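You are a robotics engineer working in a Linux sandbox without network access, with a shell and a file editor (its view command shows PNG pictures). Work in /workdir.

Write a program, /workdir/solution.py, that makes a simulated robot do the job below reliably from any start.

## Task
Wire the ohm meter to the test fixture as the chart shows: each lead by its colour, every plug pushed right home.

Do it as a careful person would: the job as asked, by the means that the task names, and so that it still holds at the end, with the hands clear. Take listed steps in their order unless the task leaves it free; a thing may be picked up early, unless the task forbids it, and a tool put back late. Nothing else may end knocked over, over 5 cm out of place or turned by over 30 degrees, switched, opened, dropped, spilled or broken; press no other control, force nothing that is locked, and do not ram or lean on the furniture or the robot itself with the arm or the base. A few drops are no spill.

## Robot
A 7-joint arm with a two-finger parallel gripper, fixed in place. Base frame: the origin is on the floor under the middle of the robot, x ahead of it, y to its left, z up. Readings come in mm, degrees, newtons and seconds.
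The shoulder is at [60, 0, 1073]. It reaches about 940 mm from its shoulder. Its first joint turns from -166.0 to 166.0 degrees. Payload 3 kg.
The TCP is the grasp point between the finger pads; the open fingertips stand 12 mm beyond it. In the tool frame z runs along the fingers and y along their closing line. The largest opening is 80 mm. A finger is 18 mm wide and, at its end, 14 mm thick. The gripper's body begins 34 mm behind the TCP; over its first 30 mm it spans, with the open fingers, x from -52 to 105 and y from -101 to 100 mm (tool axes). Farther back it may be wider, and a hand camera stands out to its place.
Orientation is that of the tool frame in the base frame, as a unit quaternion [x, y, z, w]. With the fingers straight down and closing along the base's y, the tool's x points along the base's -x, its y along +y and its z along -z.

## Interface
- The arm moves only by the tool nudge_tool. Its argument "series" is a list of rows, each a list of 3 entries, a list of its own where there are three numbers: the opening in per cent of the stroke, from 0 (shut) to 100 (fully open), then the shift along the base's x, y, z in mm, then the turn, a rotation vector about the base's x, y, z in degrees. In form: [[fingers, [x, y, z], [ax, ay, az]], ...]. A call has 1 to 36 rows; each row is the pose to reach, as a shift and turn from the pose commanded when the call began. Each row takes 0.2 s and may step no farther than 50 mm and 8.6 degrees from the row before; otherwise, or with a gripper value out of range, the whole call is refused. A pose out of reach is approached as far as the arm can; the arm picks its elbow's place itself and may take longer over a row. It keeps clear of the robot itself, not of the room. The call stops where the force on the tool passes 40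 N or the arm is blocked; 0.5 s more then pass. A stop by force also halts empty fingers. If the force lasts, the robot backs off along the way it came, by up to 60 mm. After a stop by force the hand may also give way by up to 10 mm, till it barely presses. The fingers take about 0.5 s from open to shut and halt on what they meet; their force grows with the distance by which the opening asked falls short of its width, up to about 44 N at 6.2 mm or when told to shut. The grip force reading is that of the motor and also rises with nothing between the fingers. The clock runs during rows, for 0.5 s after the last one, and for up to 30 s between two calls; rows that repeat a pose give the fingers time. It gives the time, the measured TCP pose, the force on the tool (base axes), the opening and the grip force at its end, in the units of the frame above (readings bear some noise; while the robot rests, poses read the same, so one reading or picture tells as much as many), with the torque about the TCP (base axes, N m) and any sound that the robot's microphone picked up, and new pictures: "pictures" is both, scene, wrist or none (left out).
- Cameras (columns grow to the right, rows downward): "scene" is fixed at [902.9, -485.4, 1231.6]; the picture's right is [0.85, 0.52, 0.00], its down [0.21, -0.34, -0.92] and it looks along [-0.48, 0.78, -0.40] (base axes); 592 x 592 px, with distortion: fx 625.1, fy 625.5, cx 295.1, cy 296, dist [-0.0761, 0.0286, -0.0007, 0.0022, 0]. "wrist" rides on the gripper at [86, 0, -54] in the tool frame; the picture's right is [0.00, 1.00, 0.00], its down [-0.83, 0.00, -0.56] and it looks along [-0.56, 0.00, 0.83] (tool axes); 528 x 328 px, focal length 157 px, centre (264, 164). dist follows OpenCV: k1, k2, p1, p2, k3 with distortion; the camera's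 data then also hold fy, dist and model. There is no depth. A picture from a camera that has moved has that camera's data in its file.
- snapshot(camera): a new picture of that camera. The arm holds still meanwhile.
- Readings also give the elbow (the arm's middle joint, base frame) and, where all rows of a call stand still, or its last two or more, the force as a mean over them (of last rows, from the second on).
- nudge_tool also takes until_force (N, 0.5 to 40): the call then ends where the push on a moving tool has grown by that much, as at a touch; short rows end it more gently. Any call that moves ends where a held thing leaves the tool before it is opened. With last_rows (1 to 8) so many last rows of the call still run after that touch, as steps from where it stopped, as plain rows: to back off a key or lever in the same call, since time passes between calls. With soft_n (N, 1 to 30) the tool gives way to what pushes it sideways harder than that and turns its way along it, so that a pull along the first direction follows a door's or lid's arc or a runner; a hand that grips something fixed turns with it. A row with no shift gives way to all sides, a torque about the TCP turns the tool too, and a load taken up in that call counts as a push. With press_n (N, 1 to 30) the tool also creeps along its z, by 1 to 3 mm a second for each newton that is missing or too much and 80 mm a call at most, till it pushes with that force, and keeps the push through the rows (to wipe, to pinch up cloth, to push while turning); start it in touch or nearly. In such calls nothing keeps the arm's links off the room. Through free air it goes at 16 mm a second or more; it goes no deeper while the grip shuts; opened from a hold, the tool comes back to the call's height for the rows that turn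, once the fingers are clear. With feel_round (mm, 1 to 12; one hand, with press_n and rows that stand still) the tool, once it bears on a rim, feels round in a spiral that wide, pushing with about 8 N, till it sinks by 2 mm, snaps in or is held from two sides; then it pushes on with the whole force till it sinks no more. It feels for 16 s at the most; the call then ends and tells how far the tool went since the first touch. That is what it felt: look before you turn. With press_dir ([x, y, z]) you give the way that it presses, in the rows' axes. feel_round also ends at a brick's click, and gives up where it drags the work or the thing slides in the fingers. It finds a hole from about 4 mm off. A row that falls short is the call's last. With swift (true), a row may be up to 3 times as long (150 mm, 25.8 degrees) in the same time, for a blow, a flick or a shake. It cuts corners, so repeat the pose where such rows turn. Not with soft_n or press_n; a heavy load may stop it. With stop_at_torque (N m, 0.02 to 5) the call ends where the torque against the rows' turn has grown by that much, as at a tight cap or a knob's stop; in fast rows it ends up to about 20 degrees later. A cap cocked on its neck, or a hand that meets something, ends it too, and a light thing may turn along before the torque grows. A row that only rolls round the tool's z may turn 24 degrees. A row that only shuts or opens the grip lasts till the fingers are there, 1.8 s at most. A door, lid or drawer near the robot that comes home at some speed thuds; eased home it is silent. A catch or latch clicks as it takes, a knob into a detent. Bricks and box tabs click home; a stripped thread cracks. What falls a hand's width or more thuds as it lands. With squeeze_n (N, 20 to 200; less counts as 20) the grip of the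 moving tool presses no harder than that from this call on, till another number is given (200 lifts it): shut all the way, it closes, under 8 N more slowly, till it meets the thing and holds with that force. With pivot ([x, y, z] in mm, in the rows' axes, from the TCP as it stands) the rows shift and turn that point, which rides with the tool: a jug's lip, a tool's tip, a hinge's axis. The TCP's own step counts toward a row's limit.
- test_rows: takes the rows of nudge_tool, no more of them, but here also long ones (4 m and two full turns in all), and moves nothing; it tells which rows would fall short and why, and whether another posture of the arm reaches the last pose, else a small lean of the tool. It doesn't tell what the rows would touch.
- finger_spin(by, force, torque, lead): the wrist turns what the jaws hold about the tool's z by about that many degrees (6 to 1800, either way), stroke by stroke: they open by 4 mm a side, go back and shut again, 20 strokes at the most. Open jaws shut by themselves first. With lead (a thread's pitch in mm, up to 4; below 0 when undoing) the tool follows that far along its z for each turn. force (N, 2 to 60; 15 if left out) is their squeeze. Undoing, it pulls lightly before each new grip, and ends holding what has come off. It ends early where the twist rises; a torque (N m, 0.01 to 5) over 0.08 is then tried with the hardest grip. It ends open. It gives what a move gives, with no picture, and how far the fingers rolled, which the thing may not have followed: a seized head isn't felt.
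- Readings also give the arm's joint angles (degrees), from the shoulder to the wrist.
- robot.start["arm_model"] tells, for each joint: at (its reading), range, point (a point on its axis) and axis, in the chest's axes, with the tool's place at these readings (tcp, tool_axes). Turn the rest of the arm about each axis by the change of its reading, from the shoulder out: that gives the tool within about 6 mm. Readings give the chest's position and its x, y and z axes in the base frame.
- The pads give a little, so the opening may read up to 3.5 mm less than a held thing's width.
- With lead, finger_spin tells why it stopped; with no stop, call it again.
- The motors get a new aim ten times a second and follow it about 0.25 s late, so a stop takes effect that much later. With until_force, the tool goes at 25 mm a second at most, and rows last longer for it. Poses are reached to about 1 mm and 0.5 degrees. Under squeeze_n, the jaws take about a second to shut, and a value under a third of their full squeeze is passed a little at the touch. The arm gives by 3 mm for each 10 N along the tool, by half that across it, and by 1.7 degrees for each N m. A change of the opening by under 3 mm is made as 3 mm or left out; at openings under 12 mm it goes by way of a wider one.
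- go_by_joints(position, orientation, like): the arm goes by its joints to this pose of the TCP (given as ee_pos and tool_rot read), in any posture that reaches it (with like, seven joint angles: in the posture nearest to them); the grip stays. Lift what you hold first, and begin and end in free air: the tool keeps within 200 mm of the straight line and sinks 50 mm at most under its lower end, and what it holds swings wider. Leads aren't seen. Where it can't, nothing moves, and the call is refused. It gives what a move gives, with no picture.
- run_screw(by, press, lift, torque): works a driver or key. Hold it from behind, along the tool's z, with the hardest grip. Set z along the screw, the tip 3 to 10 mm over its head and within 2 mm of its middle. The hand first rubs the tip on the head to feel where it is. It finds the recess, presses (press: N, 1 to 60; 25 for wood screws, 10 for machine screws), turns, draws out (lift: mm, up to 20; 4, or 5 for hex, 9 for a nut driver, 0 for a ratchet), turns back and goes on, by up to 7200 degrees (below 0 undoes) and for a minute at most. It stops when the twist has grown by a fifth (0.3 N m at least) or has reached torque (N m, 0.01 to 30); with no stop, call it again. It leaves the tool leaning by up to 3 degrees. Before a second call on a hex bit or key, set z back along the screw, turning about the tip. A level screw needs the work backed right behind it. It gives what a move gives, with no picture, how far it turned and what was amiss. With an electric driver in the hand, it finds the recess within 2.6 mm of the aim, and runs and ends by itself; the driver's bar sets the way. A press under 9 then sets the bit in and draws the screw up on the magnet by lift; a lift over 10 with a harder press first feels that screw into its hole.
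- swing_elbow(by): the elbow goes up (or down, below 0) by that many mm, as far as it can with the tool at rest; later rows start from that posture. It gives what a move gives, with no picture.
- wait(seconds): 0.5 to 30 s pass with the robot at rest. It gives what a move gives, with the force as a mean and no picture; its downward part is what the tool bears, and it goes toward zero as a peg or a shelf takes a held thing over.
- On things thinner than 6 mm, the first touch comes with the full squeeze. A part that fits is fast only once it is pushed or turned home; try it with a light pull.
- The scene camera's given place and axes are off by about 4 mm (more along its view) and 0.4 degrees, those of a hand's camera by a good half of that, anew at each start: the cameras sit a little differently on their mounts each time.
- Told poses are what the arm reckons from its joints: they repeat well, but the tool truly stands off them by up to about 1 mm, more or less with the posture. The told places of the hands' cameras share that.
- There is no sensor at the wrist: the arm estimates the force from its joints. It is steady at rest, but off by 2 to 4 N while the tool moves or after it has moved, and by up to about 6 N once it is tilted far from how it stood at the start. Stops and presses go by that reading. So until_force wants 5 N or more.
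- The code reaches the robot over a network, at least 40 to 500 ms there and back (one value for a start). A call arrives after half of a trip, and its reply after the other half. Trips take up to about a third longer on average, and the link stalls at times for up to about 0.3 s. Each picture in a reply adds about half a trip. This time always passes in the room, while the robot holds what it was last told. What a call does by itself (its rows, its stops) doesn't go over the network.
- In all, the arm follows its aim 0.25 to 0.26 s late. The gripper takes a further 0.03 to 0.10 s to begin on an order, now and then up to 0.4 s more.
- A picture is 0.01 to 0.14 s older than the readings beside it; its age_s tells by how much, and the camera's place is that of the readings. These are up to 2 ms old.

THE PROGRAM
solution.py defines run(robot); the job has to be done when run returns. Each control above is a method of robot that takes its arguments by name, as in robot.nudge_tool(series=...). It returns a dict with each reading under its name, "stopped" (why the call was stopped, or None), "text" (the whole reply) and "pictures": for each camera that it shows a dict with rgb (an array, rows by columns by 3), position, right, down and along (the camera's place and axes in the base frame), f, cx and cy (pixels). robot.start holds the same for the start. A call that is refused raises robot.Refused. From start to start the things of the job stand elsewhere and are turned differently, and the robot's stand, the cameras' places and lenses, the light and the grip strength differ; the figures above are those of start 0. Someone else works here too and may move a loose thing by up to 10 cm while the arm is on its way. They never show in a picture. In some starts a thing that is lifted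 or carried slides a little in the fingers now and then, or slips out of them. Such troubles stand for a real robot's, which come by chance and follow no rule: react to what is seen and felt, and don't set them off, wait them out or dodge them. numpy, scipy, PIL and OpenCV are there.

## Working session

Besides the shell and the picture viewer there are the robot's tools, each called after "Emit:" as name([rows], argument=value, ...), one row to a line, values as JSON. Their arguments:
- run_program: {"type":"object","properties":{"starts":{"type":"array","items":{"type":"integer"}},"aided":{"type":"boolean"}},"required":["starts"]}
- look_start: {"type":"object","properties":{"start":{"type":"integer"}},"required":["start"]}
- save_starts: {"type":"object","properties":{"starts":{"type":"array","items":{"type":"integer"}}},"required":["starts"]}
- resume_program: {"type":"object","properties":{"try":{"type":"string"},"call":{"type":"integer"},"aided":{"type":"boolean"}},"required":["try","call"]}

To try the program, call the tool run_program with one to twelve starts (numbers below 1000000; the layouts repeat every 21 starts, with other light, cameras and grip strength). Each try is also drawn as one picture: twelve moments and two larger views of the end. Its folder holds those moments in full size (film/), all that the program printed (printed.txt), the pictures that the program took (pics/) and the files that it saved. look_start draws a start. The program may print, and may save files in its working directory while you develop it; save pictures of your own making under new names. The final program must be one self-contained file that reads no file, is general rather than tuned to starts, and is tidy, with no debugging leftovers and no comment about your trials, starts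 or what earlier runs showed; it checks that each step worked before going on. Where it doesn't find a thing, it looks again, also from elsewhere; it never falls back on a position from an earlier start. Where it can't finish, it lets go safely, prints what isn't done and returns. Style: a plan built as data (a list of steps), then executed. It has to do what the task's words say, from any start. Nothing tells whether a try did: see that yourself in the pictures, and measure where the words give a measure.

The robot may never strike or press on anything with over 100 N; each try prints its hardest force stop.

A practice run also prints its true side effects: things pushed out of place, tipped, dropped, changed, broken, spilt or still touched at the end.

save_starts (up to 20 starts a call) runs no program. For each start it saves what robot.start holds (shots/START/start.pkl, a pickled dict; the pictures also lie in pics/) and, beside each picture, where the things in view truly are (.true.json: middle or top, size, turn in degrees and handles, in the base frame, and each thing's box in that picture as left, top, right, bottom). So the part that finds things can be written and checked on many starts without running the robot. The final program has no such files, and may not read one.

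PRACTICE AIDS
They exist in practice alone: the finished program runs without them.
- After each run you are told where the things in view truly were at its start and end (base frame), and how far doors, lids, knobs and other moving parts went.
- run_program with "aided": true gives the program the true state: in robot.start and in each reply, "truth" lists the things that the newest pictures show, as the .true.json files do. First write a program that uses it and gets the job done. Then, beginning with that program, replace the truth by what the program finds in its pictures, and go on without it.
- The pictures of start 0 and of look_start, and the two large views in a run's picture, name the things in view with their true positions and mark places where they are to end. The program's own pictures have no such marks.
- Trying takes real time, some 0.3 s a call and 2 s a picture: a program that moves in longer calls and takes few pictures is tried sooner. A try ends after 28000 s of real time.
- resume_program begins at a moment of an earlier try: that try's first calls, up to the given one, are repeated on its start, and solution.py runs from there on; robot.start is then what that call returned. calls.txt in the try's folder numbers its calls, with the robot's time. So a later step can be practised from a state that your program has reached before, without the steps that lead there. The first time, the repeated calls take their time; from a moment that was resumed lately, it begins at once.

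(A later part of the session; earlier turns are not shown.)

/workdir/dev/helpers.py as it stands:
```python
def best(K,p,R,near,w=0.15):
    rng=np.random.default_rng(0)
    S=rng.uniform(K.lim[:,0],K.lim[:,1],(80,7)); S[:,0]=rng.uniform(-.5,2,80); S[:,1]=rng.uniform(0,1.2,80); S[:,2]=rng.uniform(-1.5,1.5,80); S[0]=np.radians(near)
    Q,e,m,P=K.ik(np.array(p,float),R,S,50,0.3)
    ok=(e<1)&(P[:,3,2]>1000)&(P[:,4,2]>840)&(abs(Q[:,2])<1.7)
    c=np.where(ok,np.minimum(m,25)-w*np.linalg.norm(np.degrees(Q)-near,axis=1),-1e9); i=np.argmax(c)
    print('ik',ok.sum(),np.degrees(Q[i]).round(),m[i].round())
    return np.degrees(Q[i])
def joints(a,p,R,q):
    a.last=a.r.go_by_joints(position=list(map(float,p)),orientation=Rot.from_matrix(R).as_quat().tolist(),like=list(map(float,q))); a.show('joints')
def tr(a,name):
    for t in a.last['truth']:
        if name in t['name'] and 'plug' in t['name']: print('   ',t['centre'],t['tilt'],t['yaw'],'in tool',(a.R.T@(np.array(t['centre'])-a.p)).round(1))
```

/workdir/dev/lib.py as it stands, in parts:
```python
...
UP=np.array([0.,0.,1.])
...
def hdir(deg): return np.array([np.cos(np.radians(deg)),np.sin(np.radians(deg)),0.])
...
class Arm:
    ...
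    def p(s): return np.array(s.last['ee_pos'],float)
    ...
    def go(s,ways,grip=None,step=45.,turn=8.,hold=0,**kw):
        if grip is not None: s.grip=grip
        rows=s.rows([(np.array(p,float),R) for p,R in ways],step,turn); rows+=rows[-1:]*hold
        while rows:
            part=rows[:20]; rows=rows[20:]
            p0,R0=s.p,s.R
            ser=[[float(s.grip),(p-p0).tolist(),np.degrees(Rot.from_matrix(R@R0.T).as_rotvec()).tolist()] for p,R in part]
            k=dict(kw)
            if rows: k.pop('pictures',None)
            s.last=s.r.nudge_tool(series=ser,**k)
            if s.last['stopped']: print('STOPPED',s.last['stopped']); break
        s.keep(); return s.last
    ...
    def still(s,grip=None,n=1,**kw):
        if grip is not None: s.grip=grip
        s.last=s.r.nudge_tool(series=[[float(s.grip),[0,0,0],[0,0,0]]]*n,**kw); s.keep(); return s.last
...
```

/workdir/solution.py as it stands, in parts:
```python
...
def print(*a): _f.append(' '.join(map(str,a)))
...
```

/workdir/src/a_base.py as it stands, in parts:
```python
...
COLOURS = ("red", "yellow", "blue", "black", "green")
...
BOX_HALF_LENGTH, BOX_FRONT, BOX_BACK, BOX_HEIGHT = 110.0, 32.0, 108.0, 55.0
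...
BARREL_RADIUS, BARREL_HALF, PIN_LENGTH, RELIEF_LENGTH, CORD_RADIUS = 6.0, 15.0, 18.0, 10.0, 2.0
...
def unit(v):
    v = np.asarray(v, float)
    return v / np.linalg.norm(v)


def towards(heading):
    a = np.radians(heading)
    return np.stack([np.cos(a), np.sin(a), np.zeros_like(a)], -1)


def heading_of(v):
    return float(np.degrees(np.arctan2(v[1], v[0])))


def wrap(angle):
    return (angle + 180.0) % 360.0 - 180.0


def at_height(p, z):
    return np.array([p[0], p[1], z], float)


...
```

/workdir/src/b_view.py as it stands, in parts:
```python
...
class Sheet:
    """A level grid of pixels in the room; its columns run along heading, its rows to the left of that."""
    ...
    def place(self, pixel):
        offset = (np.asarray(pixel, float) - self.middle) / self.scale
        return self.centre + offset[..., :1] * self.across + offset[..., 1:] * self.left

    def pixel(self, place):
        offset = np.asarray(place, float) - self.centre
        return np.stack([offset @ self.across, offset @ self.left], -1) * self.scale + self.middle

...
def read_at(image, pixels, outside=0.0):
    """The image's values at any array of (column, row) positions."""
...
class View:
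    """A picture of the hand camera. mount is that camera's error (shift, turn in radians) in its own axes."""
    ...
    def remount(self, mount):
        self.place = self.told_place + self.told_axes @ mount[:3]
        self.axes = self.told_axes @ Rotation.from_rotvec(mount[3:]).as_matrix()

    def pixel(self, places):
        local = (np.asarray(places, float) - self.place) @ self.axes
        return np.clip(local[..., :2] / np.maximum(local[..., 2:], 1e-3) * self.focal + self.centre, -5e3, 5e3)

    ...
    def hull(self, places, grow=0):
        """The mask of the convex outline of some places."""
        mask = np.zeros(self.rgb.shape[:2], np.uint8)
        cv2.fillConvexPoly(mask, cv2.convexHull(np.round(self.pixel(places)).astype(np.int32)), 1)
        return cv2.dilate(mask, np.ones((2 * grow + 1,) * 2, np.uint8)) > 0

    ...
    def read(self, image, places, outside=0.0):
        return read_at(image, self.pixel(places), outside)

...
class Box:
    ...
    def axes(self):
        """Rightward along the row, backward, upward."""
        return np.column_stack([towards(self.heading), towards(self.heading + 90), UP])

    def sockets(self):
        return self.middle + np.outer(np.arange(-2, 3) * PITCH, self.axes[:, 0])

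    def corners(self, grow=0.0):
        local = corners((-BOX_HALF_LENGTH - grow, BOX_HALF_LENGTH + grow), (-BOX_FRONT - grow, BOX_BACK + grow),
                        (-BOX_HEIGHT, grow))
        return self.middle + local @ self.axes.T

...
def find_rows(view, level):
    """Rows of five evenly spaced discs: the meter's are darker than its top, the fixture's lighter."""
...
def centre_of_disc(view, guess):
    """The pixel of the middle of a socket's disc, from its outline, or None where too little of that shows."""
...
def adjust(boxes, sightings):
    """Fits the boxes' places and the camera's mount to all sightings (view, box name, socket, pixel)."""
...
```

```bash
cd /workdir && cat > dev/e5.py <<'E'
def run(robot):
    a=Arm(robot); a.grip=0; R=a.R
    def sh(tag):
        l=a.last; t=[t for t in l['truth'] if t['name']=='yellow plug' and t['centre'][2]>780][0]
        print(tag,'z %.1f'%a.p[2],'dxy',(a.p-home)[:2].round(1),'F',l['contact_force'],l.get('mean force'),'M',l['moment'],t['centre'],t['tilt'],l.get('heard'),l.get('the tool went since the first touch'),(l['stopped'] or '')[:60],l['time'])
    home=np.array([376.0,538.6,810.2]); n=hdir(45); u=hdir(-45)
    for off in (n*1.5,n*2.5,-n*2.5,u*2.5,n*4):
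        top=home+off+UP*23
        a.go([(top,R)]); a.go([(top,R)])
        a.go([(top-UP*14,R)],step=1.5,until_force=7,pictures='wrist'); sh('try %s'%off.round(1))
        if off is not None and np.linalg.norm(off)>3.5:
            a.still(n=3,press_n=12,press_dir=[0,0,-1],feel_round=6,pictures='wrist'); sh('feel')
        else: a.go([(a.p+UP*16,R)])
    for k in range(8):
        a.go([(a.p-UP*3,R)],step=0.75,until_force=30,pictures='wrist'); sh('push')
        if a.last.get('heard'): break
    for k in range(6):
        a.go([(a.p+UP*1.5,R)],step=0.75,pictures='wrist'); sh('pull')
E
cat dev/lib.py dev/kin.py dev/helpers.py dev/e5.py | sed "s/print('STOPPED',s.last\['stopped'\]); //" > solution.py
```

```text
(no output)
```

Emit:
resume_program(try="004_start0", call=10, aided=true)

```text
start 0: the program ran to its end; ended at 55 s after 29 calls; force stops 0; side effects: ts yellow lead b is still touched; ts yellow lead is still touched; picture: runs/007_start0/film.png
truly, at the start (base frame, mm): red lead middle [237.0, 451.0, 742.0]; red plug middle [384.0, 425.0, 746.0], turned -96.0 degrees; red plug middle [372.0, 387.0, 746.0], turned -102.0 degrees; yellow lead middle [526.0, 103.0, 742.0]; yellow plug middle [408.0, 195.0, 746.0], turned -150.0 degrees; yellow plug middle [437.0, 223.0, 746.0], turned -146.0 degrees; blue lead middle [719.0, 187.0, 742.0]; blue plug middle [686.0, 40.0, 746.0], turned 176.0 degrees; blue plug middle [648.0, 54.0, 746.0], turned -144.0 degrees; black lead middle [214.0, 353.0, 738.0]; black plug middle [359.0, 319.0, 746.0], turned 70.0 degrees; black plug middle [346.0, 282.0, 746.0], turned 70.0 degrees; green lead middle [578.0, 228.0, 742.0]; green plug middle [443.0, 292.0, 746.0], turned -139.0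 degrees; green plug middle [465.0, 326.0, 746.0], turned 79.0 degrees; test fixture middle [627.0, 360.0, 777.0], turned -57.0 degrees
truly, at the end (base frame, mm): red lead middle [237.0, 451.0, 742.0]; red plug middle [384.0, 425.0, 746.0], turned -96.0 degrees; red plug middle [372.0, 387.0, 746.0], turned -102.0 degrees; yellow lead middle [347.0, 358.0, 778.0]; yellow plug middle [283.0, 227.0, 599.0], turned 0.0 degrees; yellow plug middle [383.0, 546.0, 808.0], turned 40.0 degrees; blue lead middle [719.0, 187.0, 742.0]; blue plug middle [686.0, 40.0, 746.0], turned 176.0 degrees; blue plug middle [648.0, 54.0, 746.0], turned -144.0 degrees; black lead middle [214.0, 353.0, 738.0]; black plug middle [359.0, 319.0, 746.0], turned 70.0 degrees; black plug middle [346.0, 282.0, 746.0], turned 70.0 degrees; green lead middle [578.0, 228.0, 742.0]; green plug middle [443.0, 292.0, 746.0], turned -137.0 degrees; green plug middle [465.0, 326.0, 746.0], turned 67.0 degrees; ohm meter middle [438.0, 544.0, 767.0], turned -45.0 degrees
try [1.1 1.1 0. ] z 826.4 dxy [0.5 1.5] F [-0.9, -0.4, -0.6] None M [0.05, -0.12, 0.08] [383.0, 547.0, 823.0] 1 None None stopped in row 9: the force on the tool changed by as much a 20.4
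try [1.8 1.8 0. ] z 826.6 dxy [1.4 1.9] F [-3.1, -1.6, 1.6] None M [-0.24, -0.11, -0.08] [384.0, 547.0, 823.0] 1 None None stopped in row 7: the force on the tool changed by as much a 24.7
try [-1.8 -1.8 -0. ] z 827.5 dxy [-1.7 -1.5] F [-1.1, -0.3, 0.2] None M [0.02, -0.15, 0.14] [381.0, 544.0, 824.0] 1 None None stopped in row 7: the force on the tool changed by as much a 29.3
try [ 1.8 -1.8  0. ] z 827.6 dxy [ 1.8 -2. ] F [-1.1, 0.4, 0.0] None M [-0.06, -0.17, -0.03] [385.0, 543.0, 824.0] 1 None None stopped in row 6: the force on the tool changed by as much a 33.5
try [2.8 2.8 0. ] z 827.7 dxy [3.4 2.5] F [-0.1, 0.0, 0.7] None M [-0.17, 0.11, -0.01] [386.0, 548.0, 824.0] 1 None None stopped in row 7: the force on the tool changed by as much a 38.1
feel z 814.2 dxy [-0.4  0.6] F [-1.3, -0.4, 1.4] [-0.33, -0.28, 6.69] M [0.12, -0.08, 0.12] [383.0, 546.0, 811.0] 1 None [-3.2, -2.4, -13.4] stopped in row 3: it sank and bears again, or is held from t 44.7
push z 814.3 dxy [-0.1  0.7] F [-0.8, -0.9, 7.6] None M [-0.05, -0.04, -0.1] [383.0, 546.0, 811.0] 0 None None  46.1
push z 813.7 dxy [-0.2  0.7] F [-0.6, -2.1, 13.8] None M [0.08, -0.06, -0.09] [383.0, 546.0, 810.0] 0 None None  47.5
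push z 810.2 dxy [0.3 0.8] F [-0.1, -2.0, 13.2] None M [-0.03, -0.14, 0.07] [383.0, 546.0, 807.0] 0 snap None  48.9
pull z 810.2 dxy [0.3 0.8] F [-0.3, -1.9, 11.0] None M [-0.04, -0.15, 0.08] [383.0, 546.0, 807.0] 0 None None  49.9
pull z 810.2 dxy [0.4 0.7] F [-0.6, -0.5, 5.8] None M [-0.06, -0.28, -0.23] [383.0, 546.0, 807.0] 0 None None  50.9
pull z 810.2 dxy [0.4 0.7] F [-0.5, -0.5, 3.8] None M [-0.08, -0.08, -0.1] [383.0, 546.0, 807.0] 0 None None  52.0
pull z 810.2 dxy [0.2 0.6] F [-1.3, -0.5, -2.5] None M [-0.02, -0.04, -0.12] [383.0, 546.0, 807.0] 0 None None  53.0
pull z 810.2 dxy [0.3 0.7] F [-2.1, -1.4, -7.2] None M [-0.02, 0.01, -0.07] [383.0, 546.0, 807.0] 0 None None  54.0
pull z 811.7 dxy [0.5 0.7] F [-3.1, -2.1, -9.9] None M [-0.04, 0.03, -0.07] [383.0, 546.0, 808.0] 0 None None  55.0
```

```bash
cd /workdir && cat > src/c_leads.py <<'E'
# ---------------------------------------------------------------- leads in pictures

HUES = {"red": (1.0, 0.68), "yellow": (46.0, 0.74), "green": (133.0, 0.55), "blue": (223.0, 0.61)}


def tints_of(view, grey):
    """For each lead's colour, how much of each pixel it covers. grey is the table's colour in this picture."""
    image = view.rgb / np.asarray(grey, np.float32)
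    hue, bright = cv2.cvtColor(image, cv2.COLOR_RGB2HSV)[..., 0], image.max(-1)
    saturation = (bright - image.min(-1)) / np.maximum(bright, 0.3)
    tints = {colour: np.clip((saturation / full - 0.15) / 0.7, 0, 1) * np.clip((26 - abs(wrap(hue - own))) / 8, 0, 1)
             for colour, (own, full) in HUES.items()}
    around = np.minimum(cv2.morphologyEx(cv2.GaussianBlur(bright, (0, 0), 1), cv2.MORPH_CLOSE, np.ones((29, 29))), 1.2)
    dark = np.clip((0.82 - bright / np.maximum(around, 0.55)) / 0.36, 0, 1)
    tints["black"] = dark * np.clip((0.3 - saturation) / 0.12, 0, 1)
    return {colour: tint.astype(np.float32) for colour, tint in tints.items()}


class Plug:
    """middle is that of the barrel, axis points toward the pin."""

    def __init__(self, colour, middle, axis, misfit=1.0):
        self.colour, self.middle, self.axis, self.misfit = colour, np.array(middle, float), unit(axis), misfit

    @property
    def heading(self):
        return heading_of(self.axis)

    @property
    def tip(self):
        return self.middle + (BARREL_HALF + PIN_LENGTH) * self.axis

    def moved(self, rotation, shift):
        return Plug(self.colour, rotation @ self.middle + shift, rotation @ self.axis, self.misfit)

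    def depth_in_outline(self, view, pixels):
        """How many pixels deep these pixels lie in the outline of the barrel and its strain relief."""
        side = unit(np.cross(self.axis, self.middle - view.place))
        angles = np.radians(np.arange(0, 360, 15.0))
        ring = np.outer(np.cos(angles), side) + np.outer(np.sin(angles), np.cross(self.axis, side))
        ends = view.pixel(self.middle + np.outer([-BARREL_HALF, BARREL_HALF], self.axis))
        normals = towards(heading_of(ends[1] - ends[0]) + np.degrees(angles))[:, :2]
        along, depths = pixels @ normals.T, []
        for part in (((BARREL_HALF, BARREL_RADIUS), (-BARREL_HALF, BARREL_RADIUS)),
                     ((-BARREL_HALF + 1, 3.8), (-BARREL_HALF - RELIEF_LENGTH - 4, CORD_RADIUS))):
            rims = np.vstack([self.middle + s * self.axis + radius * ring for s, radius in part])
            depths.append(((view.pixel(rims) @ normals.T).max(0) - along).min(1))
        return np.maximum(*depths)


def fit_plug(guess, views, pose_of, spread):
    """Fits pose_of(x), with x about 0 give or take spread, to the plug's colour in the views."""
    x = np.zeros(len(spread) + 1)
    for _ in range(2):
        plug, data = pose_of(x[:-1]), []
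        for view in views:
            ends = plug.middle + np.outer([-BARREL_HALF - RELIEF_LENGTH + 6, BARREL_HALF], plug.axis)
            near = view.hull((ends[:, None] + 7.5 * corners((-1, 1), (-1, 1), (-1, 1))).reshape(-1, 3), 1)
            rows, columns = np.nonzero(near & view.usable)
            pixels = np.column_stack([columns, rows]).astype(float)
            others = sum(view.tints[c][rows, columns] for c in HUES if c != guess.colour)
            keep = (others < 0.25) & (plug.depth_in_outline(view, pixels) > -4) if len(rows) else rows > 0
            if keep.sum() > 60:
                data.append((view, pixels[keep], view.tints[guess.colour][rows, columns][keep]))
        if not data:
            return Plug(guess.colour, guess.middle, guess.axis)

        def misses(x):
            trial = pose_of(x[:-1])
            cover = [np.clip(0.5 + (trial.depth_in_outline(v, p) + x[-1]) / 2.0, 0, 1) - t for v, p, t in data]
            return np.concatenate(cover + [0.3 * x[:-1] / spread, 0.3 * x[-1:] / 0.3])

        result = optimize.least_squares(misses, x, loss="soft_l1", f_scale=0.3, diff_step=None, max_nfev=15,
                                        jac=lambda x: slopes(misses, x))
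        x = result.x
    plug = pose_of(x[:-1])
    plug.misfit = float(np.abs(result.fun[:-len(x)]).mean())
    return plug


def slopes(function, x, step=0.05):
    base = function(x)
    return np.column_stack([(function(x + d) - base) / step for d in step * np.eye(len(x))])


def fit_lying_plug(guess, views, free):
    """A plug that lies about level; free is how many mm it may be off the guessed height."""
    def pose_of(x):
        axis = towards(guess.heading + x[3]) + UP * np.tan(np.radians(x[4]))
        return Plug(guess.colour, guess.middle + x[:3], axis)
    return fit_plug(guess, views, pose_of, np.array([8.0, 8.0, free, 20.0, 2.0 * free]))


def barrel_shapes(colour, cover, sheet):
    """Guesses at plugs in a level map of a colour: thick stretches with a cord at one end only, the best first."""
    def patch(along, across):
        return corners(along, across, (0,))

    parts = [(patch((-10, -5, 0, 5, 10), (-3.5,)), 1), (patch((-10, -5, 0, 5, 10), (3.5,)), 1),
             (patch((-9, 0, 9), (-11, 11)), -0.5), (patch((22, 26, 30), (-4, 4)), -0.6),
             (patch((-21, -25, -30), (0,)), 0.3), (patch((-27, -31), (-7, 7)), -0.2)]
    headings = np.arange(0, 360, 6.0)
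    frames = np.stack([towards(headings), towards(headings + 90), np.tile(UP, (len(headings), 1))], 1)
    thick = cv2.GaussianBlur(cover, (0, 0), 4 * sheet.scale)
    rows, columns = np.nonzero((thick == ndimage.maximum_filter(thick, int(15 * sheet.scale))) & (thick > 0.5))
    found = []
    for i in np.argsort(-thick[rows, columns])[:14]:
        middles = sheet.place([columns[i], rows[i]]) + corners(np.arange(-12, 13, 2), np.arange(-12, 13, 2), (0,))
        means = [read_at(cover, sheet.pixel(middles[:, None, None] + (points @ frames)[None])).mean(-1) * weight
                 for points, weight in parts]
        score = np.minimum(means[0], means[1]) + sum(means[2:])
        m, h = np.unravel_index(score.argmax(), score.shape)
        found.append((score[m, h], Plug(colour, middles[m], towards(headings[h]))))
    guesses = []
    for score, plug in sorted(found, key=lambda f: -f[0]):
        if score > 0.6 and all(np.linalg.norm(plug.middle - other.middle) > 11 for other in guesses):
            guesses.append(plug)
    return guesses


E
cat > src/d_bench.py <<'E'
# ---------------------------------------------------------------- the bench

def hand_points():
    """Points on the hand's body, on the block and the camera at its sides, and on the wrist."""
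    body = [(side * x, y, z) for z, x in ((-34, 19), (-48, 23), (-64, 26), (-84, 30), (-104, 32))
            for side in (-1, 0, 1) for y in np.linspace(-102, 102, 21)]
    camera = [(x, y, z) for x, z in ((97, -46), (75, -60), (110, -67), (89, -81), (60, -86)) for y in (-14, 0, 14)]
    wrist = [(*(52 * towards(a)[:2]), z) for a in np.arange(0, 360, 45.0) for z in (-110, -150, -200)]
    return np.vstack([body, corners((-52, -38), (-14, 0, 14), (-44, -64, -84)), camera, wrist])


def finger_points(opening):
    sides = [corners((-9, 9), side * (opening / 2 + np.array(ys)), (z,))
             for side in (-1, 1) for z, ys in ((12, (0, 14)), (-6, (0, 15)), (-25, (8, 26)))]
    return np.vstack(sides)


HAND = hand_points()


class Bench:
    """What is known of the table and the instruments on it."""

    def __init__(self, boxes):
        self.boxes, self.seated = boxes, {}
        self.grey, self.edge, self.inward = None, None, None
        self.felt_level = None

    @property
    def level(self):
        if self.felt_level is not None:
            return self.felt_level
        return float(np.mean([box.middle[2] for box in self.boxes.values()])) - BOX_HEIGHT

    @property
    def heading(self):
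        """From the front of the bench toward its back."""
        return self.boxes["meter"].heading + 90 if self.inward is None else heading_of(self.inward)

    @property
    def middle(self):
        return np.mean([box.middle for box in self.boxes.values()], 0)

    def spot(self, right, front, up=0.0):
        """A place told from the middle between the two rows of sockets, at the table's level."""
        return (at_height(self.middle, self.level + up)
                + right * towards(self.heading - 90) - front * towards(self.heading))

    def socket(self, name):
        return self.boxes[name[0]].sockets()[name[1]]

    def inside_edge(self, places):
        return (places - self.edge) @ self.inward

    def from_boxes(self, places):
        return np.minimum.reduce([box.distance(places) for box in self.boxes.values()])

    def clearance(self, places, plug_height=42.0):
        """The distance from places to the boxes, the plugs that stand in them and the room behind the boxes."""
        gaps = [self.from_boxes(places)]
        for name in self.seated:
            offset = places - self.socket(name)
            gaps.append(np.hypot(np.linalg.norm(offset[..., :2], axis=-1),
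                                 np.maximum(offset[..., 2] - plug_height, 0)) - BARREL_RADIUS)
        local = (places - self.boxes["fixture"].middle) @ self.boxes["fixture"].axes
        gaps.append(np.maximum.reduce([abs(local[..., 0]) - 60, 35 - local[..., 1], local[..., 2] - 24]))
        offset = places - self.spot(0, -BOX_BACK)
        gaps.append(np.maximum(-offset @ towards(self.heading), abs(offset @ towards(self.heading - 90)) - 300))
        return np.minimum.reduce(gaps)

    def prepare(self, view):
        """Gives a view its colour maps and the mask of what isn't hidden by the hand or the instruments."""
        hidden = np.zeros(view.open.shape, bool)
        for name, box in self.boxes.items():
            tops = [self.socket(s) + UP * 45 for s in self.seated if s[0] == name]
            outline = np.vstack([box.corners(1.5)] + tops)
            if ((outline - view.place) @ view.axes[:, 2]).max() > 10:
                hidden |= view.hull(clipped(outline, view), 1)
        view.usable = (view.open > 0) & ~hidden
        view.table = view.usable.astype(np.float32)
        places = Sheet(self.spot(0, 110), self.heading - 90, 450, 70, 0.15).places().reshape(-1, 3)
        places = places[view.read(view.table, places) > 0.99]
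        if len(places) > 60:
            self.grey = np.median(view.read(view.rgb, places), 0)
        view.tints = tints_of(view, self.grey)
        return view

    def find_edge(self, views):
        """The table's front edge: the first long straight step in brightness ahead of the instruments."""
        best = 0.0
        for heading in self.boxes["meter"].heading + np.arange(-20, 20.1, 0.5):
            sheet = Sheet(self.spot(0, 290), heading, 400, 190, 0.5)
            places, steps = sheet.places()[:, ::4], []
            for view in views:
                bright = np.log(view.read(view.rgb, places).mean(-1) + 0.05)
                shown = view.read(view.table, places) > 0.99
                steps.append(np.where(shown[4:] & shown[:-4], bright[4:] - bright[:-4], np.nan))
            steps = np.hstack(steps)
            steps[np.isfinite(steps).mean(1) < 0.3] = 0
            profile = ndimage.gaussian_filter1d(abs(np.nanmedian(steps, 1)), 1)
            if profile.max() > best:
                best, peaks = profile.max(), profile == ndimage.maximum_filter1d(profile, 5)
                row = np.nonzero(peaks & (profile > 0.5 * best))[0].max() + 2
                edge = sheet.place([sheet.middle[0], row]), sheet.left
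        if best < 0.04:
            return False
        self.edge, self.inward = edge
        return True

    def cover(self, view, colour, places):
        return view.read(view.tints[colour] * view.table, places)

    def find_plugs(self, colour, views, centre=None, reach=None):
        """The plugs of a colour that lie on the table, the clearest first."""
        sheet = (Sheet(self.spot(0, 130, BARREL_RADIUS), self.heading - 90, 620, 260) if centre is None
                 else Sheet(at_height(centre, self.level + BARREL_RADIUS), 0, reach, reach))
        places, plugs = sheet.places(), []
        on_table = self.inside_edge(places) > -20
        distances = np.array([np.linalg.norm(places - view.place, axis=-1) for view in views])
        for view, distance in zip(views, distances):
            cover = self.cover(view, colour, places) * on_table * (distance < 1.5 * distances.min(0))
            for guess in barrel_shapes(colour, cover.astype(np.float32), sheet)[:4]:
                if all(np.linalg.norm(guess.middle - other.middle) > 11 for other in plugs):
                    nearest = min(np.linalg.norm(guess.middle - v.place) for v in views)
                    close = [v for v in views if np.linalg.norm(guess.middle - v.place) < 1.5 * nearest]
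                    plug = fit_lying_plug(guess, close, 3.0 if len(close) > 1 else 0.3)
                    if plug.misfit < 0.25 and all(np.linalg.norm(plug.middle - o.middle) > 11 for o in plugs):
                        plugs.append(plug)
        return sorted(plugs, key=lambda plug: plug.misfit)


def clipped(places, view):
    """Points that span the part of the convex body places which lies ahead of the camera."""
    depth = (places - view.place) @ view.axes[:, 2] - 10
    cuts = [places[a] + (places[b] - places[a]) * depth[a] / (depth[a] - depth[b])
            for a in np.nonzero(depth > 0)[0] for b in np.nonzero(depth <= 0)[0]]
    return np.vstack([places[depth > 0]] + cuts)


E
cat > /tmp/a.py <<'E'
for f in 'a_base b_view c_leads d_bench'.split(): exec(open(f'/workdir/src/{f}.py').read())
import pickle,json,glob,time
np.set_printoptions(precision=1,suppress=True,linewidth=200)
for s in (1,9,20):
    L=pickle.load(open(f'/workdir/runs/006_start{s}/log.pkl','rb'))
    V=[View(l,np.zeros(6)) for l in L]; B=find_rows(V[0],795); S=[]
    for v in V:
        for n,b in B.items():
            for i,p in enumerate(b.sockets()):
                px=centre_of_disc(v,p)
                if px is not None: S.append((v,n,i,px))
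        m=adjust(B,S)
        for w in V: w.remount(m)
    print(s,len(S),m[:3],np.degrees(m[3:]),{k:(b.middle,round(b.heading,1)) for k,b in B.items()})
    b=Bench(B); t=time.time(); vs=[b.prepare(v) for v in V[5:7]]; print(time.time()-t); print(b.find_edge(vs),b.edge,b.heading,time.time()-t)
    T=[t for t in L[0]['truth'] if 'plug' in t['name']]
    for c in COLOURS:
        t=time.time()
        for p in b.find_plugs(c,vs):
            e=[np.array(x['centre'])-(p.middle+4*p.axis) for x in T if c in x['name']]; e=min(e,key=np.linalg.norm)
            print('  ',c,p.middle,'h %.0f pitch %.1f mis %.3f'%(p.heading,np.degrees(p.axis[2]),p.misfit),'err',np.array([e@p.axis,e@np.cross(UP,p.axis),e[2]]),'%.1fs'%(time.time()-t))
E
python3 /tmp/a.py
```

```text
1 62 [ 0.5  0.9 -1.2] [ 0.1 -0.  -0.1] {'meter': (array([376.4, 552.5, 795.8]), np.float64(-44.9)), 'fixture': (array([528.3, 370.9, 796.1]), np.float64(-45.4))}
0.04853653907775879
True [271.8 280.3 740.9] 45.14089916289606 0.628558874130249
   red [347.8 434.9 749.7] h -49 pitch 6.3 mis 0.047 err [-0.1  0.5 -4.2] 0.3s
   red [377.4 461.4 749.3] h -50 pitch 6.9 mis 0.048 err [-1.   0.4 -3.8] 0.3s
   yellow [404.9 238.9 749.3] h 136 pitch 0.3 mis 0.056 err [ 3.   1.1 -3.3] 0.3s
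   yellow [432.2 260.5 749.6] h 133 pitch 8.7 mis 0.059 err [ 0.8  0.6 -4.2] 0.3s
   blue [685.7  90.7 747. ] h -126 pitch -0.0 mis 0.033 err [ 1.2 -0.8 -1. ] 0.2s
   blue [653.8 114.6 747. ] h -127 pitch -0.0 mis 0.034 err [ 1.1 -0.9 -1. ] 0.2s
   black [197.4 465.5 747. ] h -32 pitch 0.0 mis 0.088 err [-1.8 -0.4 -1. ] 0.7s
   black [175.5 432.5 747. ] h -32 pitch 0.0 mis 0.095 err [-0.5 -0.8 -1. ] 0.7s
   black [ 654.9 -119.6  747. ] h 111 pitch -8.3 mis 0.133 err [673.  245.6  -0.4] 0.7s
   green [420.2 351.4 748.7] h 127 pitch 5.8 mis 0.039 err [ 2.7  0.  -3.1] 0.3s
   green [377.8 339.4 747.9] h 115 pitch 4.4 mis 0.040 err [ 2.   0.2 -2.2] 0.3s
9 61 [ 0.6  0.6 -1.5] [ 0.  -0.   0.3] {'meter': (array([376.7, 553. , 795.7]), np.float64(-45.0)), 'fixture': (array([551.6, 379.9, 796. ]), np.float64(-59.9))}
0.04461240768432617
True [276.1 278.4 740.8] 45.002602937207605 0.5735244750976562
   red [285.8 476.7 746.9] h -9 pitch -0.1 mis 0.025 err [ 0.3 -0.1 -0.8] 0.2s
   red [302.2 498.3 746.8] h -22 pitch 0.0 mis 0.032 err [ 0.   0.2 -0.8] 0.2s
   yellow [397.  251.7 746.5] h 105 pitch 2.3 mis 0.051 err [ 1.6  0.5 -0.7] 0.5s
   yellow [357.7 241.2 746.6] h 105 pitch 2.5 mis 0.054 err [ 1.   0.5 -0.8] 0.5s
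   yellow [402.8 139.4 743. ] h -44 pitch 10.4 mis 0.156 err [-109.5   43.     2.3] 0.5s
   yellow [446.4 103.4 746.8] h 123 pitch -0.1 mis 0.185 err [152.7 -40.9  -0.8] 0.5s
   blue [635.5  47.7 746.8] h -170 pitch -0.0 mis 0.037 err [ 1.7  0.7 -0.8] 0.2s
   blue [628.5  87.1 746.9] h -170 pitch 0.0 mis 0.042 err [ 1.6  0.1 -0.9] 0.2s
   black [303.3 366.9 744.8] h -67 pitch 0.1 mis 0.092 err [-0.1 -0.9  1.2] 0.7s
   black [266.1 351.2 744.3] h -65 pitch -2.5 mis 0.108 err [ 0.1 -1.   1.9] 0.7s
   black [211.6 332.1 766. ] h -15 pitch 38.3 mis 0.147 err [ 19.6  21.4 -22.7] 0.7s
   black [ 671.1 -131.3  746.9] h 113 pitch -4.1 mis 0.170 err [592.1 147.8  -0.6] 0.7s
   black [302.7 484.4 746.8] h -21 pitch 0.2 mis 0.185 err [  41.7 -112.5   -0.8] 0.7s
   green [443.5 340.8 747.5] h 125 pitch 8.4 mis 0.038 err [ 1.1  0.5 -2.1] 0.3s
   green [410.4 318.7 747.1] h 124 pitch 7.2 mis 0.040 err [ 1.3  0.5 -1.6] 0.3s
20 59 [ 1.7 -0.   5. ] [ 0.1 -0.  -0.1] {'meter': (array([375.1, 553. , 796. ]), np.float64(-44.9)), 'fixture': (array([555.4, 377.4, 795.9]), np.float64(-42.4))}
0.046499013900756836
True [275.9 275.5 741. ] 45.05107130656243 0.5779595375061035
   red [305.5 508.5 747. ] h -20 pitch 0.1 mis 0.025 err [-0.2 -0.3 -1. ] 0.2s
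   red [290.8 470.8 747. ] h -19 pitch -0.0 mis 0.026 err [ 0.6 -0.4 -1. ] 0.2s
   yellow [419.9 237.5 747.7] h 110 pitch 3.5 mis 0.045 err [ 0.4 -0.7 -2. ] 0.4s
   yellow [382.4 224.4 747.2] h 110 pitch 1.7 mis 0.046 err [ 0.8 -0.3 -1.3] 0.4s
   yellow [428.  119.3 745.9] h -58 pitch 5.9 mis 0.133 err [-121.1   18.8   -0.3] 0.4s
   yellow [495.8  42.8 747. ] h -63 pitch 0.2 mis 0.153 err [-216.5   20.6   -1. ] 0.4s
   blue [655.2  62.  747. ] h -115 pitch 0.0 mis 0.036 err [ 1.  1. -1.] 0.2s
   blue [691.3  45.  747. ] h -115 pitch 0.0 mis 0.036 err [ 1.1  0.9 -1. ] 0.2s
   black [377.1 417.1 747.8] h -55 pitch 1.6 mis 0.063 err [ 1.   0.  -1.9] 0.7s
   black [345.  393.9 747.2] h -54 pitch 2.1 mis 0.065 err [ 0.8  0.2 -1.4] 0.7s
   black [211.2 333.1 770.8] h 169 pitch -38.6 mis 0.074 err [-78.5 -60.6 -22.1] 0.7s
   black [371.1 170.4 769.9] h 101 pitch 44.2 mis 0.124 err [117.3 -11.9 -27. ] 0.7s
   green [483.1 324.3 747.8] h 147 pitch 9.4 mis 0.047 err [-0.3 -0.6 -2.5] 0.3s
   green [460.9 291.2 748.1] h 145 pitch 8.6 mis 0.047 err [-0.2  0.7 -2.7] 0.3s
```

```bash
cd /workdir && ls -la . src dev runs | head -100 && cat src/a_base.py
```

```text
.:
total 44
drwxr-xr-x  9 agent agent 4096 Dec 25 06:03 .
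drwxr-xr-x 22 root  root  4096 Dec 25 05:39 ..
drwxr-xr-x  2 agent agent 4096 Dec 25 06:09 dev
drwxr-xr-x  2 agent agent 4096 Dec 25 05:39 pics
drwxr-xr-x 14 agent agent 4096 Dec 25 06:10 runs
drwxr-xr-x 23 agent agent 4096 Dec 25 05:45 shots
-rw-r--r--  1 agent agent 6406 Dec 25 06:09 solution.py
drwxr-xr-x  2 agent agent 4096 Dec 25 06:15 src
drwxr-xr-x  3 agent agent 4096 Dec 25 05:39 start0
drwxr-xr-x  2 agent agent 4096 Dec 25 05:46 view

dev:
total 52
drwxr-xr-x 2 agent agent 4096 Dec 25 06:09 .
drwxr-xr-x 9 agent agent 4096 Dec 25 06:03 ..
-rw-r--r-- 1 agent agent  646 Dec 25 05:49 e1.py
-rw-r--r-- 1 agent agent 1795 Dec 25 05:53 e2.py
-rw-r--r-- 1 agent agent  650 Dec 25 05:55 e3.py
-rw-r--r-- 1 agent agent 1516 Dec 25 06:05 e4.py
-rw-r--r-- 1 agent agent 1109 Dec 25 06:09 e5.py
-rw-r--r-- 1 agent agent 1530 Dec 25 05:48 hand.py
-rw-r--r-- 1 agent agent  896 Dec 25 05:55 helpers.py
-rw-r--r-- 1 agent agent 1865 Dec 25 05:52 kin.py
-rw-r--r-- 1 agent agent 2572 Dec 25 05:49 lib.py
-rw-r--r-- 1 agent agent  714 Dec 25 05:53 sheet.py
-rw-r--r-- 1 agent agent 1031 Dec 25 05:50 util.py

runs:
total 56
drwxr-xr-x 14 agent agent 4096 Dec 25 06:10 .
drwxr-xr-x  9 agent agent 4096 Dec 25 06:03 ..
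drwxr-xr-x  4 agent agent 4096 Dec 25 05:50 003_start0
drwxr-xr-x  4 agent agent 4096 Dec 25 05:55 004_start0
drwxr-xr-x  4 agent agent 4096 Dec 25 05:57 005_start0
drwxr-xr-x  4 agent agent 4096 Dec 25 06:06 006_start1
drwxr-xr-x  4 agent agent 4096 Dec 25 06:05 006_start10
drwxr-xr-x  4 agent agent 4096 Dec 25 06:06 006_start11
drwxr-xr-x  4 agent agent 4096 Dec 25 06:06 006_start15
drwxr-xr-x  4 agent agent 4096 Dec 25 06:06 006_start20
drwxr-xr-x  4 agent agent 4096 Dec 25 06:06 006_start6
drwxr-xr-x  4 agent agent 4096 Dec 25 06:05 006_start7
drwxr-xr-x  4 agent agent 4096 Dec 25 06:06 006_start9
drwxr-xr-x  4 agent agent 4096 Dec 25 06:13 007_start0

src:
total 48
drwxr-xr-x 2 agent agent  4096 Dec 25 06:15 .
drwxr-xr-x 9 agent agent  4096 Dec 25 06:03 ..
-rw-r--r-- 1 agent agent  6664 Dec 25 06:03 a_base.py
-rw-r--r-- 1 agent agent 11007 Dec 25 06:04 b_view.py
-rw-r--r-- 1 agent agent  6323 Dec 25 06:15 c_leads.py
-rw-r--r-- 1 agent agent  7091 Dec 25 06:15 d_bench.py
-rw-r--r-- 1 agent agent  2500 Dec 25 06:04 e_arm.py
"""Wire the ohm meter to the test fixture as the chart shows.

Plugs lie flat and the sockets face up, so a plug is gripped with the fingers leaning 45 degrees
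toward its pin and set in with the fingers leaning 45 degrees the other way.
Lengths are in mm, angles in degrees unless a name says otherwise.
"""
import itertools

import cv2
import numpy as np
from scipy import ndimage, optimize
from scipy.spatial.transform import Rotation

UP = np.array([0.0, 0.0, 1.0])
COLOURS = ("red", "yellow", "blue", "black", "green")

# The instruments: a row of five sockets near the front of each box's top.
PITCH, DISC_RADIUS = 40.0, 11.5
BOX_HALF_LENGTH, BOX_FRONT, BOX_BACK, BOX_HEIGHT = 110.0, 32.0, 108.0, 55.0

# A plug, along its axis from the middle of the barrel toward the pin.
BARREL_RADIUS, BARREL_HALF, PIN_LENGTH, RELIEF_LENGTH, CORD_RADIUS = 6.0, 15.0, 18.0, 10.0, 2.0

# The hand, in tool axes.
CAMERA_AT, CAMERA_TILT = np.array([86.0, 0.0, -54.0]), 34.1
FINGER_END, FINGER_HALF_WIDTH, FINGER_THICKNESS, STROKE = 12.0, 9.0, 14.0, 80.0
SHOULDER, SHOULDER_HEIGHT = np.array([60.0, 0.0, 0.0]), 333.0


class Trouble(Exception):
    """A step did not work out."""


# ---------------------------------------------------------------- geometry

def unit(v):
    v = np.asarray(v, float)
    return v / np.linalg.norm(v)


def towards(heading):
    a = np.radians(heading)
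    return np.stack([np.cos(a), np.sin(a), np.zeros_like(a)], -1)


def heading_of(v):
    return float(np.degrees(np.arctan2(v[1], v[0])))


def wrap(angle):
    return (angle + 180.0) % 360.0 - 180.0


def at_height(p, z):
    return np.array([p[0], p[1], z], float)


def turn(axis, angle):
    return Rotation.from_rotvec(np.radians(angle) * np.asarray(axis, float)).as_matrix()


def tool_axes(heading, lean):
    """The fingers lean from straight down toward heading; the camera is on the opposite side."""
    h, a = towards(heading), np.radians(lean)
    z = h * np.sin(a) - UP * np.cos(a)
    x = -h * np.cos(a) - UP * np.sin(a)
    return np.column_stack([x, np.cross(z, x), z])


def camera_pose(place, heading, pitch):
    """The tool pose that puts the hand camera at place, tipped from straight down toward heading."""
    axes = tool_axes(heading, pitch - CAMERA_TILT)
    return np.asarray(place, float) - axes @ CAMERA_AT, axes


def corners(xs, ys, zs):
    return np.array(list(itertools.product(xs, ys, zs)), float)


class Kinematics:
    """The arm's joints, from the model that the robot tells. Joint angles are in radians here."""

    def __init__(self, start):
        model, chest = start["arm_model"], np.array(start["chest position"], float)
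        self.zero, self.limits = np.radians(model["at"]), np.radians(model["range"])
        self.points = np.array(model["point"], float) + chest
        self.axes = np.array([unit(a) for a in model["axis"]])
        self.tcp = np.array(model["tcp"], float) + chest
        self.tool = Rotation.from_matrix(np.array(model["tool_axes"]).T).as_matrix()
        self.skew = np.array([np.cross(np.eye(3), a) for a in self.axes])
        self.skew2 = self.skew @ self.skew

    def forward(self, q):
        """TCPs, tool axes, joint points and joint axes of a stack of postures."""
        rot, shift = np.tile(np.eye(3), (len(q), 1, 1)), np.zeros((len(q), 3))
        points, axes = np.empty((len(q), 7, 3)), np.empty((len(q), 7, 3))
        sin, vers = np.sin(q - self.zero), 1 - np.cos(q - self.zero)
        for j in range(7):
            points[:, j], axes[:, j] = rot @ self.points[j] + shift, rot @ self.axes[j]
            rot = rot @ (np.eye(3) + sin[:, j, None, None] * self.skew[j] + vers[:, j, None, None] * self.skew2[j])
            shift = points[:, j] - rot @ self.points[j]
        return rot @ self.tcp + shift, rot @ self.tool, points, axes

    def margins(self, q):
        return np.minimum(q - self.limits[:, 0], self.limits[:, 1] - q)

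    def solve(self, place, tool, seeds, rounds=40):
        """Postures near the seeds that reach the pose, eased off the joint limits, and their misses."""
        q = np.array(seeds, float)
        for i in range(rounds + 1):
            tcp, rot, points, axes = self.forward(q)
            error = np.hstack([(place - tcp) / 300, Rotation.from_matrix(tool @ rot.transpose(0, 2, 1)).as_rotvec()])
            if i == rounds:
                return q, 300 * np.linalg.norm(error, axis=1)
            jac_t = np.concatenate([np.cross(axes, tcp[:, None] - points) / 300, axes], 2)
            jac = jac_t.transpose(0, 2, 1)
            inverse = jac_t @ np.linalg.inv(jac @ jac_t + 1e-3 * np.eye(6))
            step = (inverse @ error[..., None])[..., 0]
            if i < rounds - 5:
                ease = np.sign(self.limits.mean(1) - q) * np.clip(0.65 - self.margins(q), 0, None) * 0.4
                step += ease - (inverse @ (jac @ ease[..., None]))[..., 0]
            step *= np.minimum(1, 0.4 / np.maximum(abs(step).max(1, keepdims=True), 1e-9))
            q = np.clip(q + step, self.limits[:, 0], self.limits[:, 1])

    def postures(self, place, tool, near, floor):
        """Comfortable postures for a pose as (cost, joints), the best first."""
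        azimuth = heading_of(place - SHOULDER)
        seeds = [near] + [np.radians([azimuth - 0.8 * swing, 45, swing, 115, roll, 40, spin])
                          for swing, roll in ((0, 0), (0, 70), (0, -70), (55, -130), (-55, 130), (45, 0), (-45, 0))
                          for spin in (-170, -50, 70)]
        q, miss = self.solve(place, tool, seeds)
        points = self.forward(q)[2]
        margin = np.degrees(self.margins(q).min(1))
        good = ((miss < 1) & (margin > 7) & (abs(q[:, 2]) < 1.7)
                & (points[:, 3, 2] > floor + 280) & (points[:, 4, 2] > floor + 130))
        cost = 0.12 * np.degrees(np.linalg.norm(q - near, axis=1)) + 2.0 * np.clip(22 - margin, 0, None)
        found = []
        for i in np.argsort(cost):
            if good[i] and all(abs(q[i] - other).max() > 0.5 for _, other in found):
                found.append((cost[i], q[i]))
        return found

    def follow(self, q, places):
        """Bends the postures q, by the shoulder and elbow alone, till their TCPs are at places."""
        q = q.copy()
        for _ in range(12):
            tcp, _, points, axes = self.forward(q)
            jac_t = np.cross(axes, tcp[:, None] - points)[:, :4] / 300
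            gain = jac_t @ np.linalg.inv(jac_t.transpose(0, 2, 1) @ jac_t + 3e-3 * np.eye(3))
            q[:, :4] += np.clip((gain @ ((places - tcp) / 300)[..., None])[..., 0], -0.2, 0.2)
            q = np.clip(q, self.limits[:, 0] + 0.05, self.limits[:, 1] - 0.05)
        return q
```

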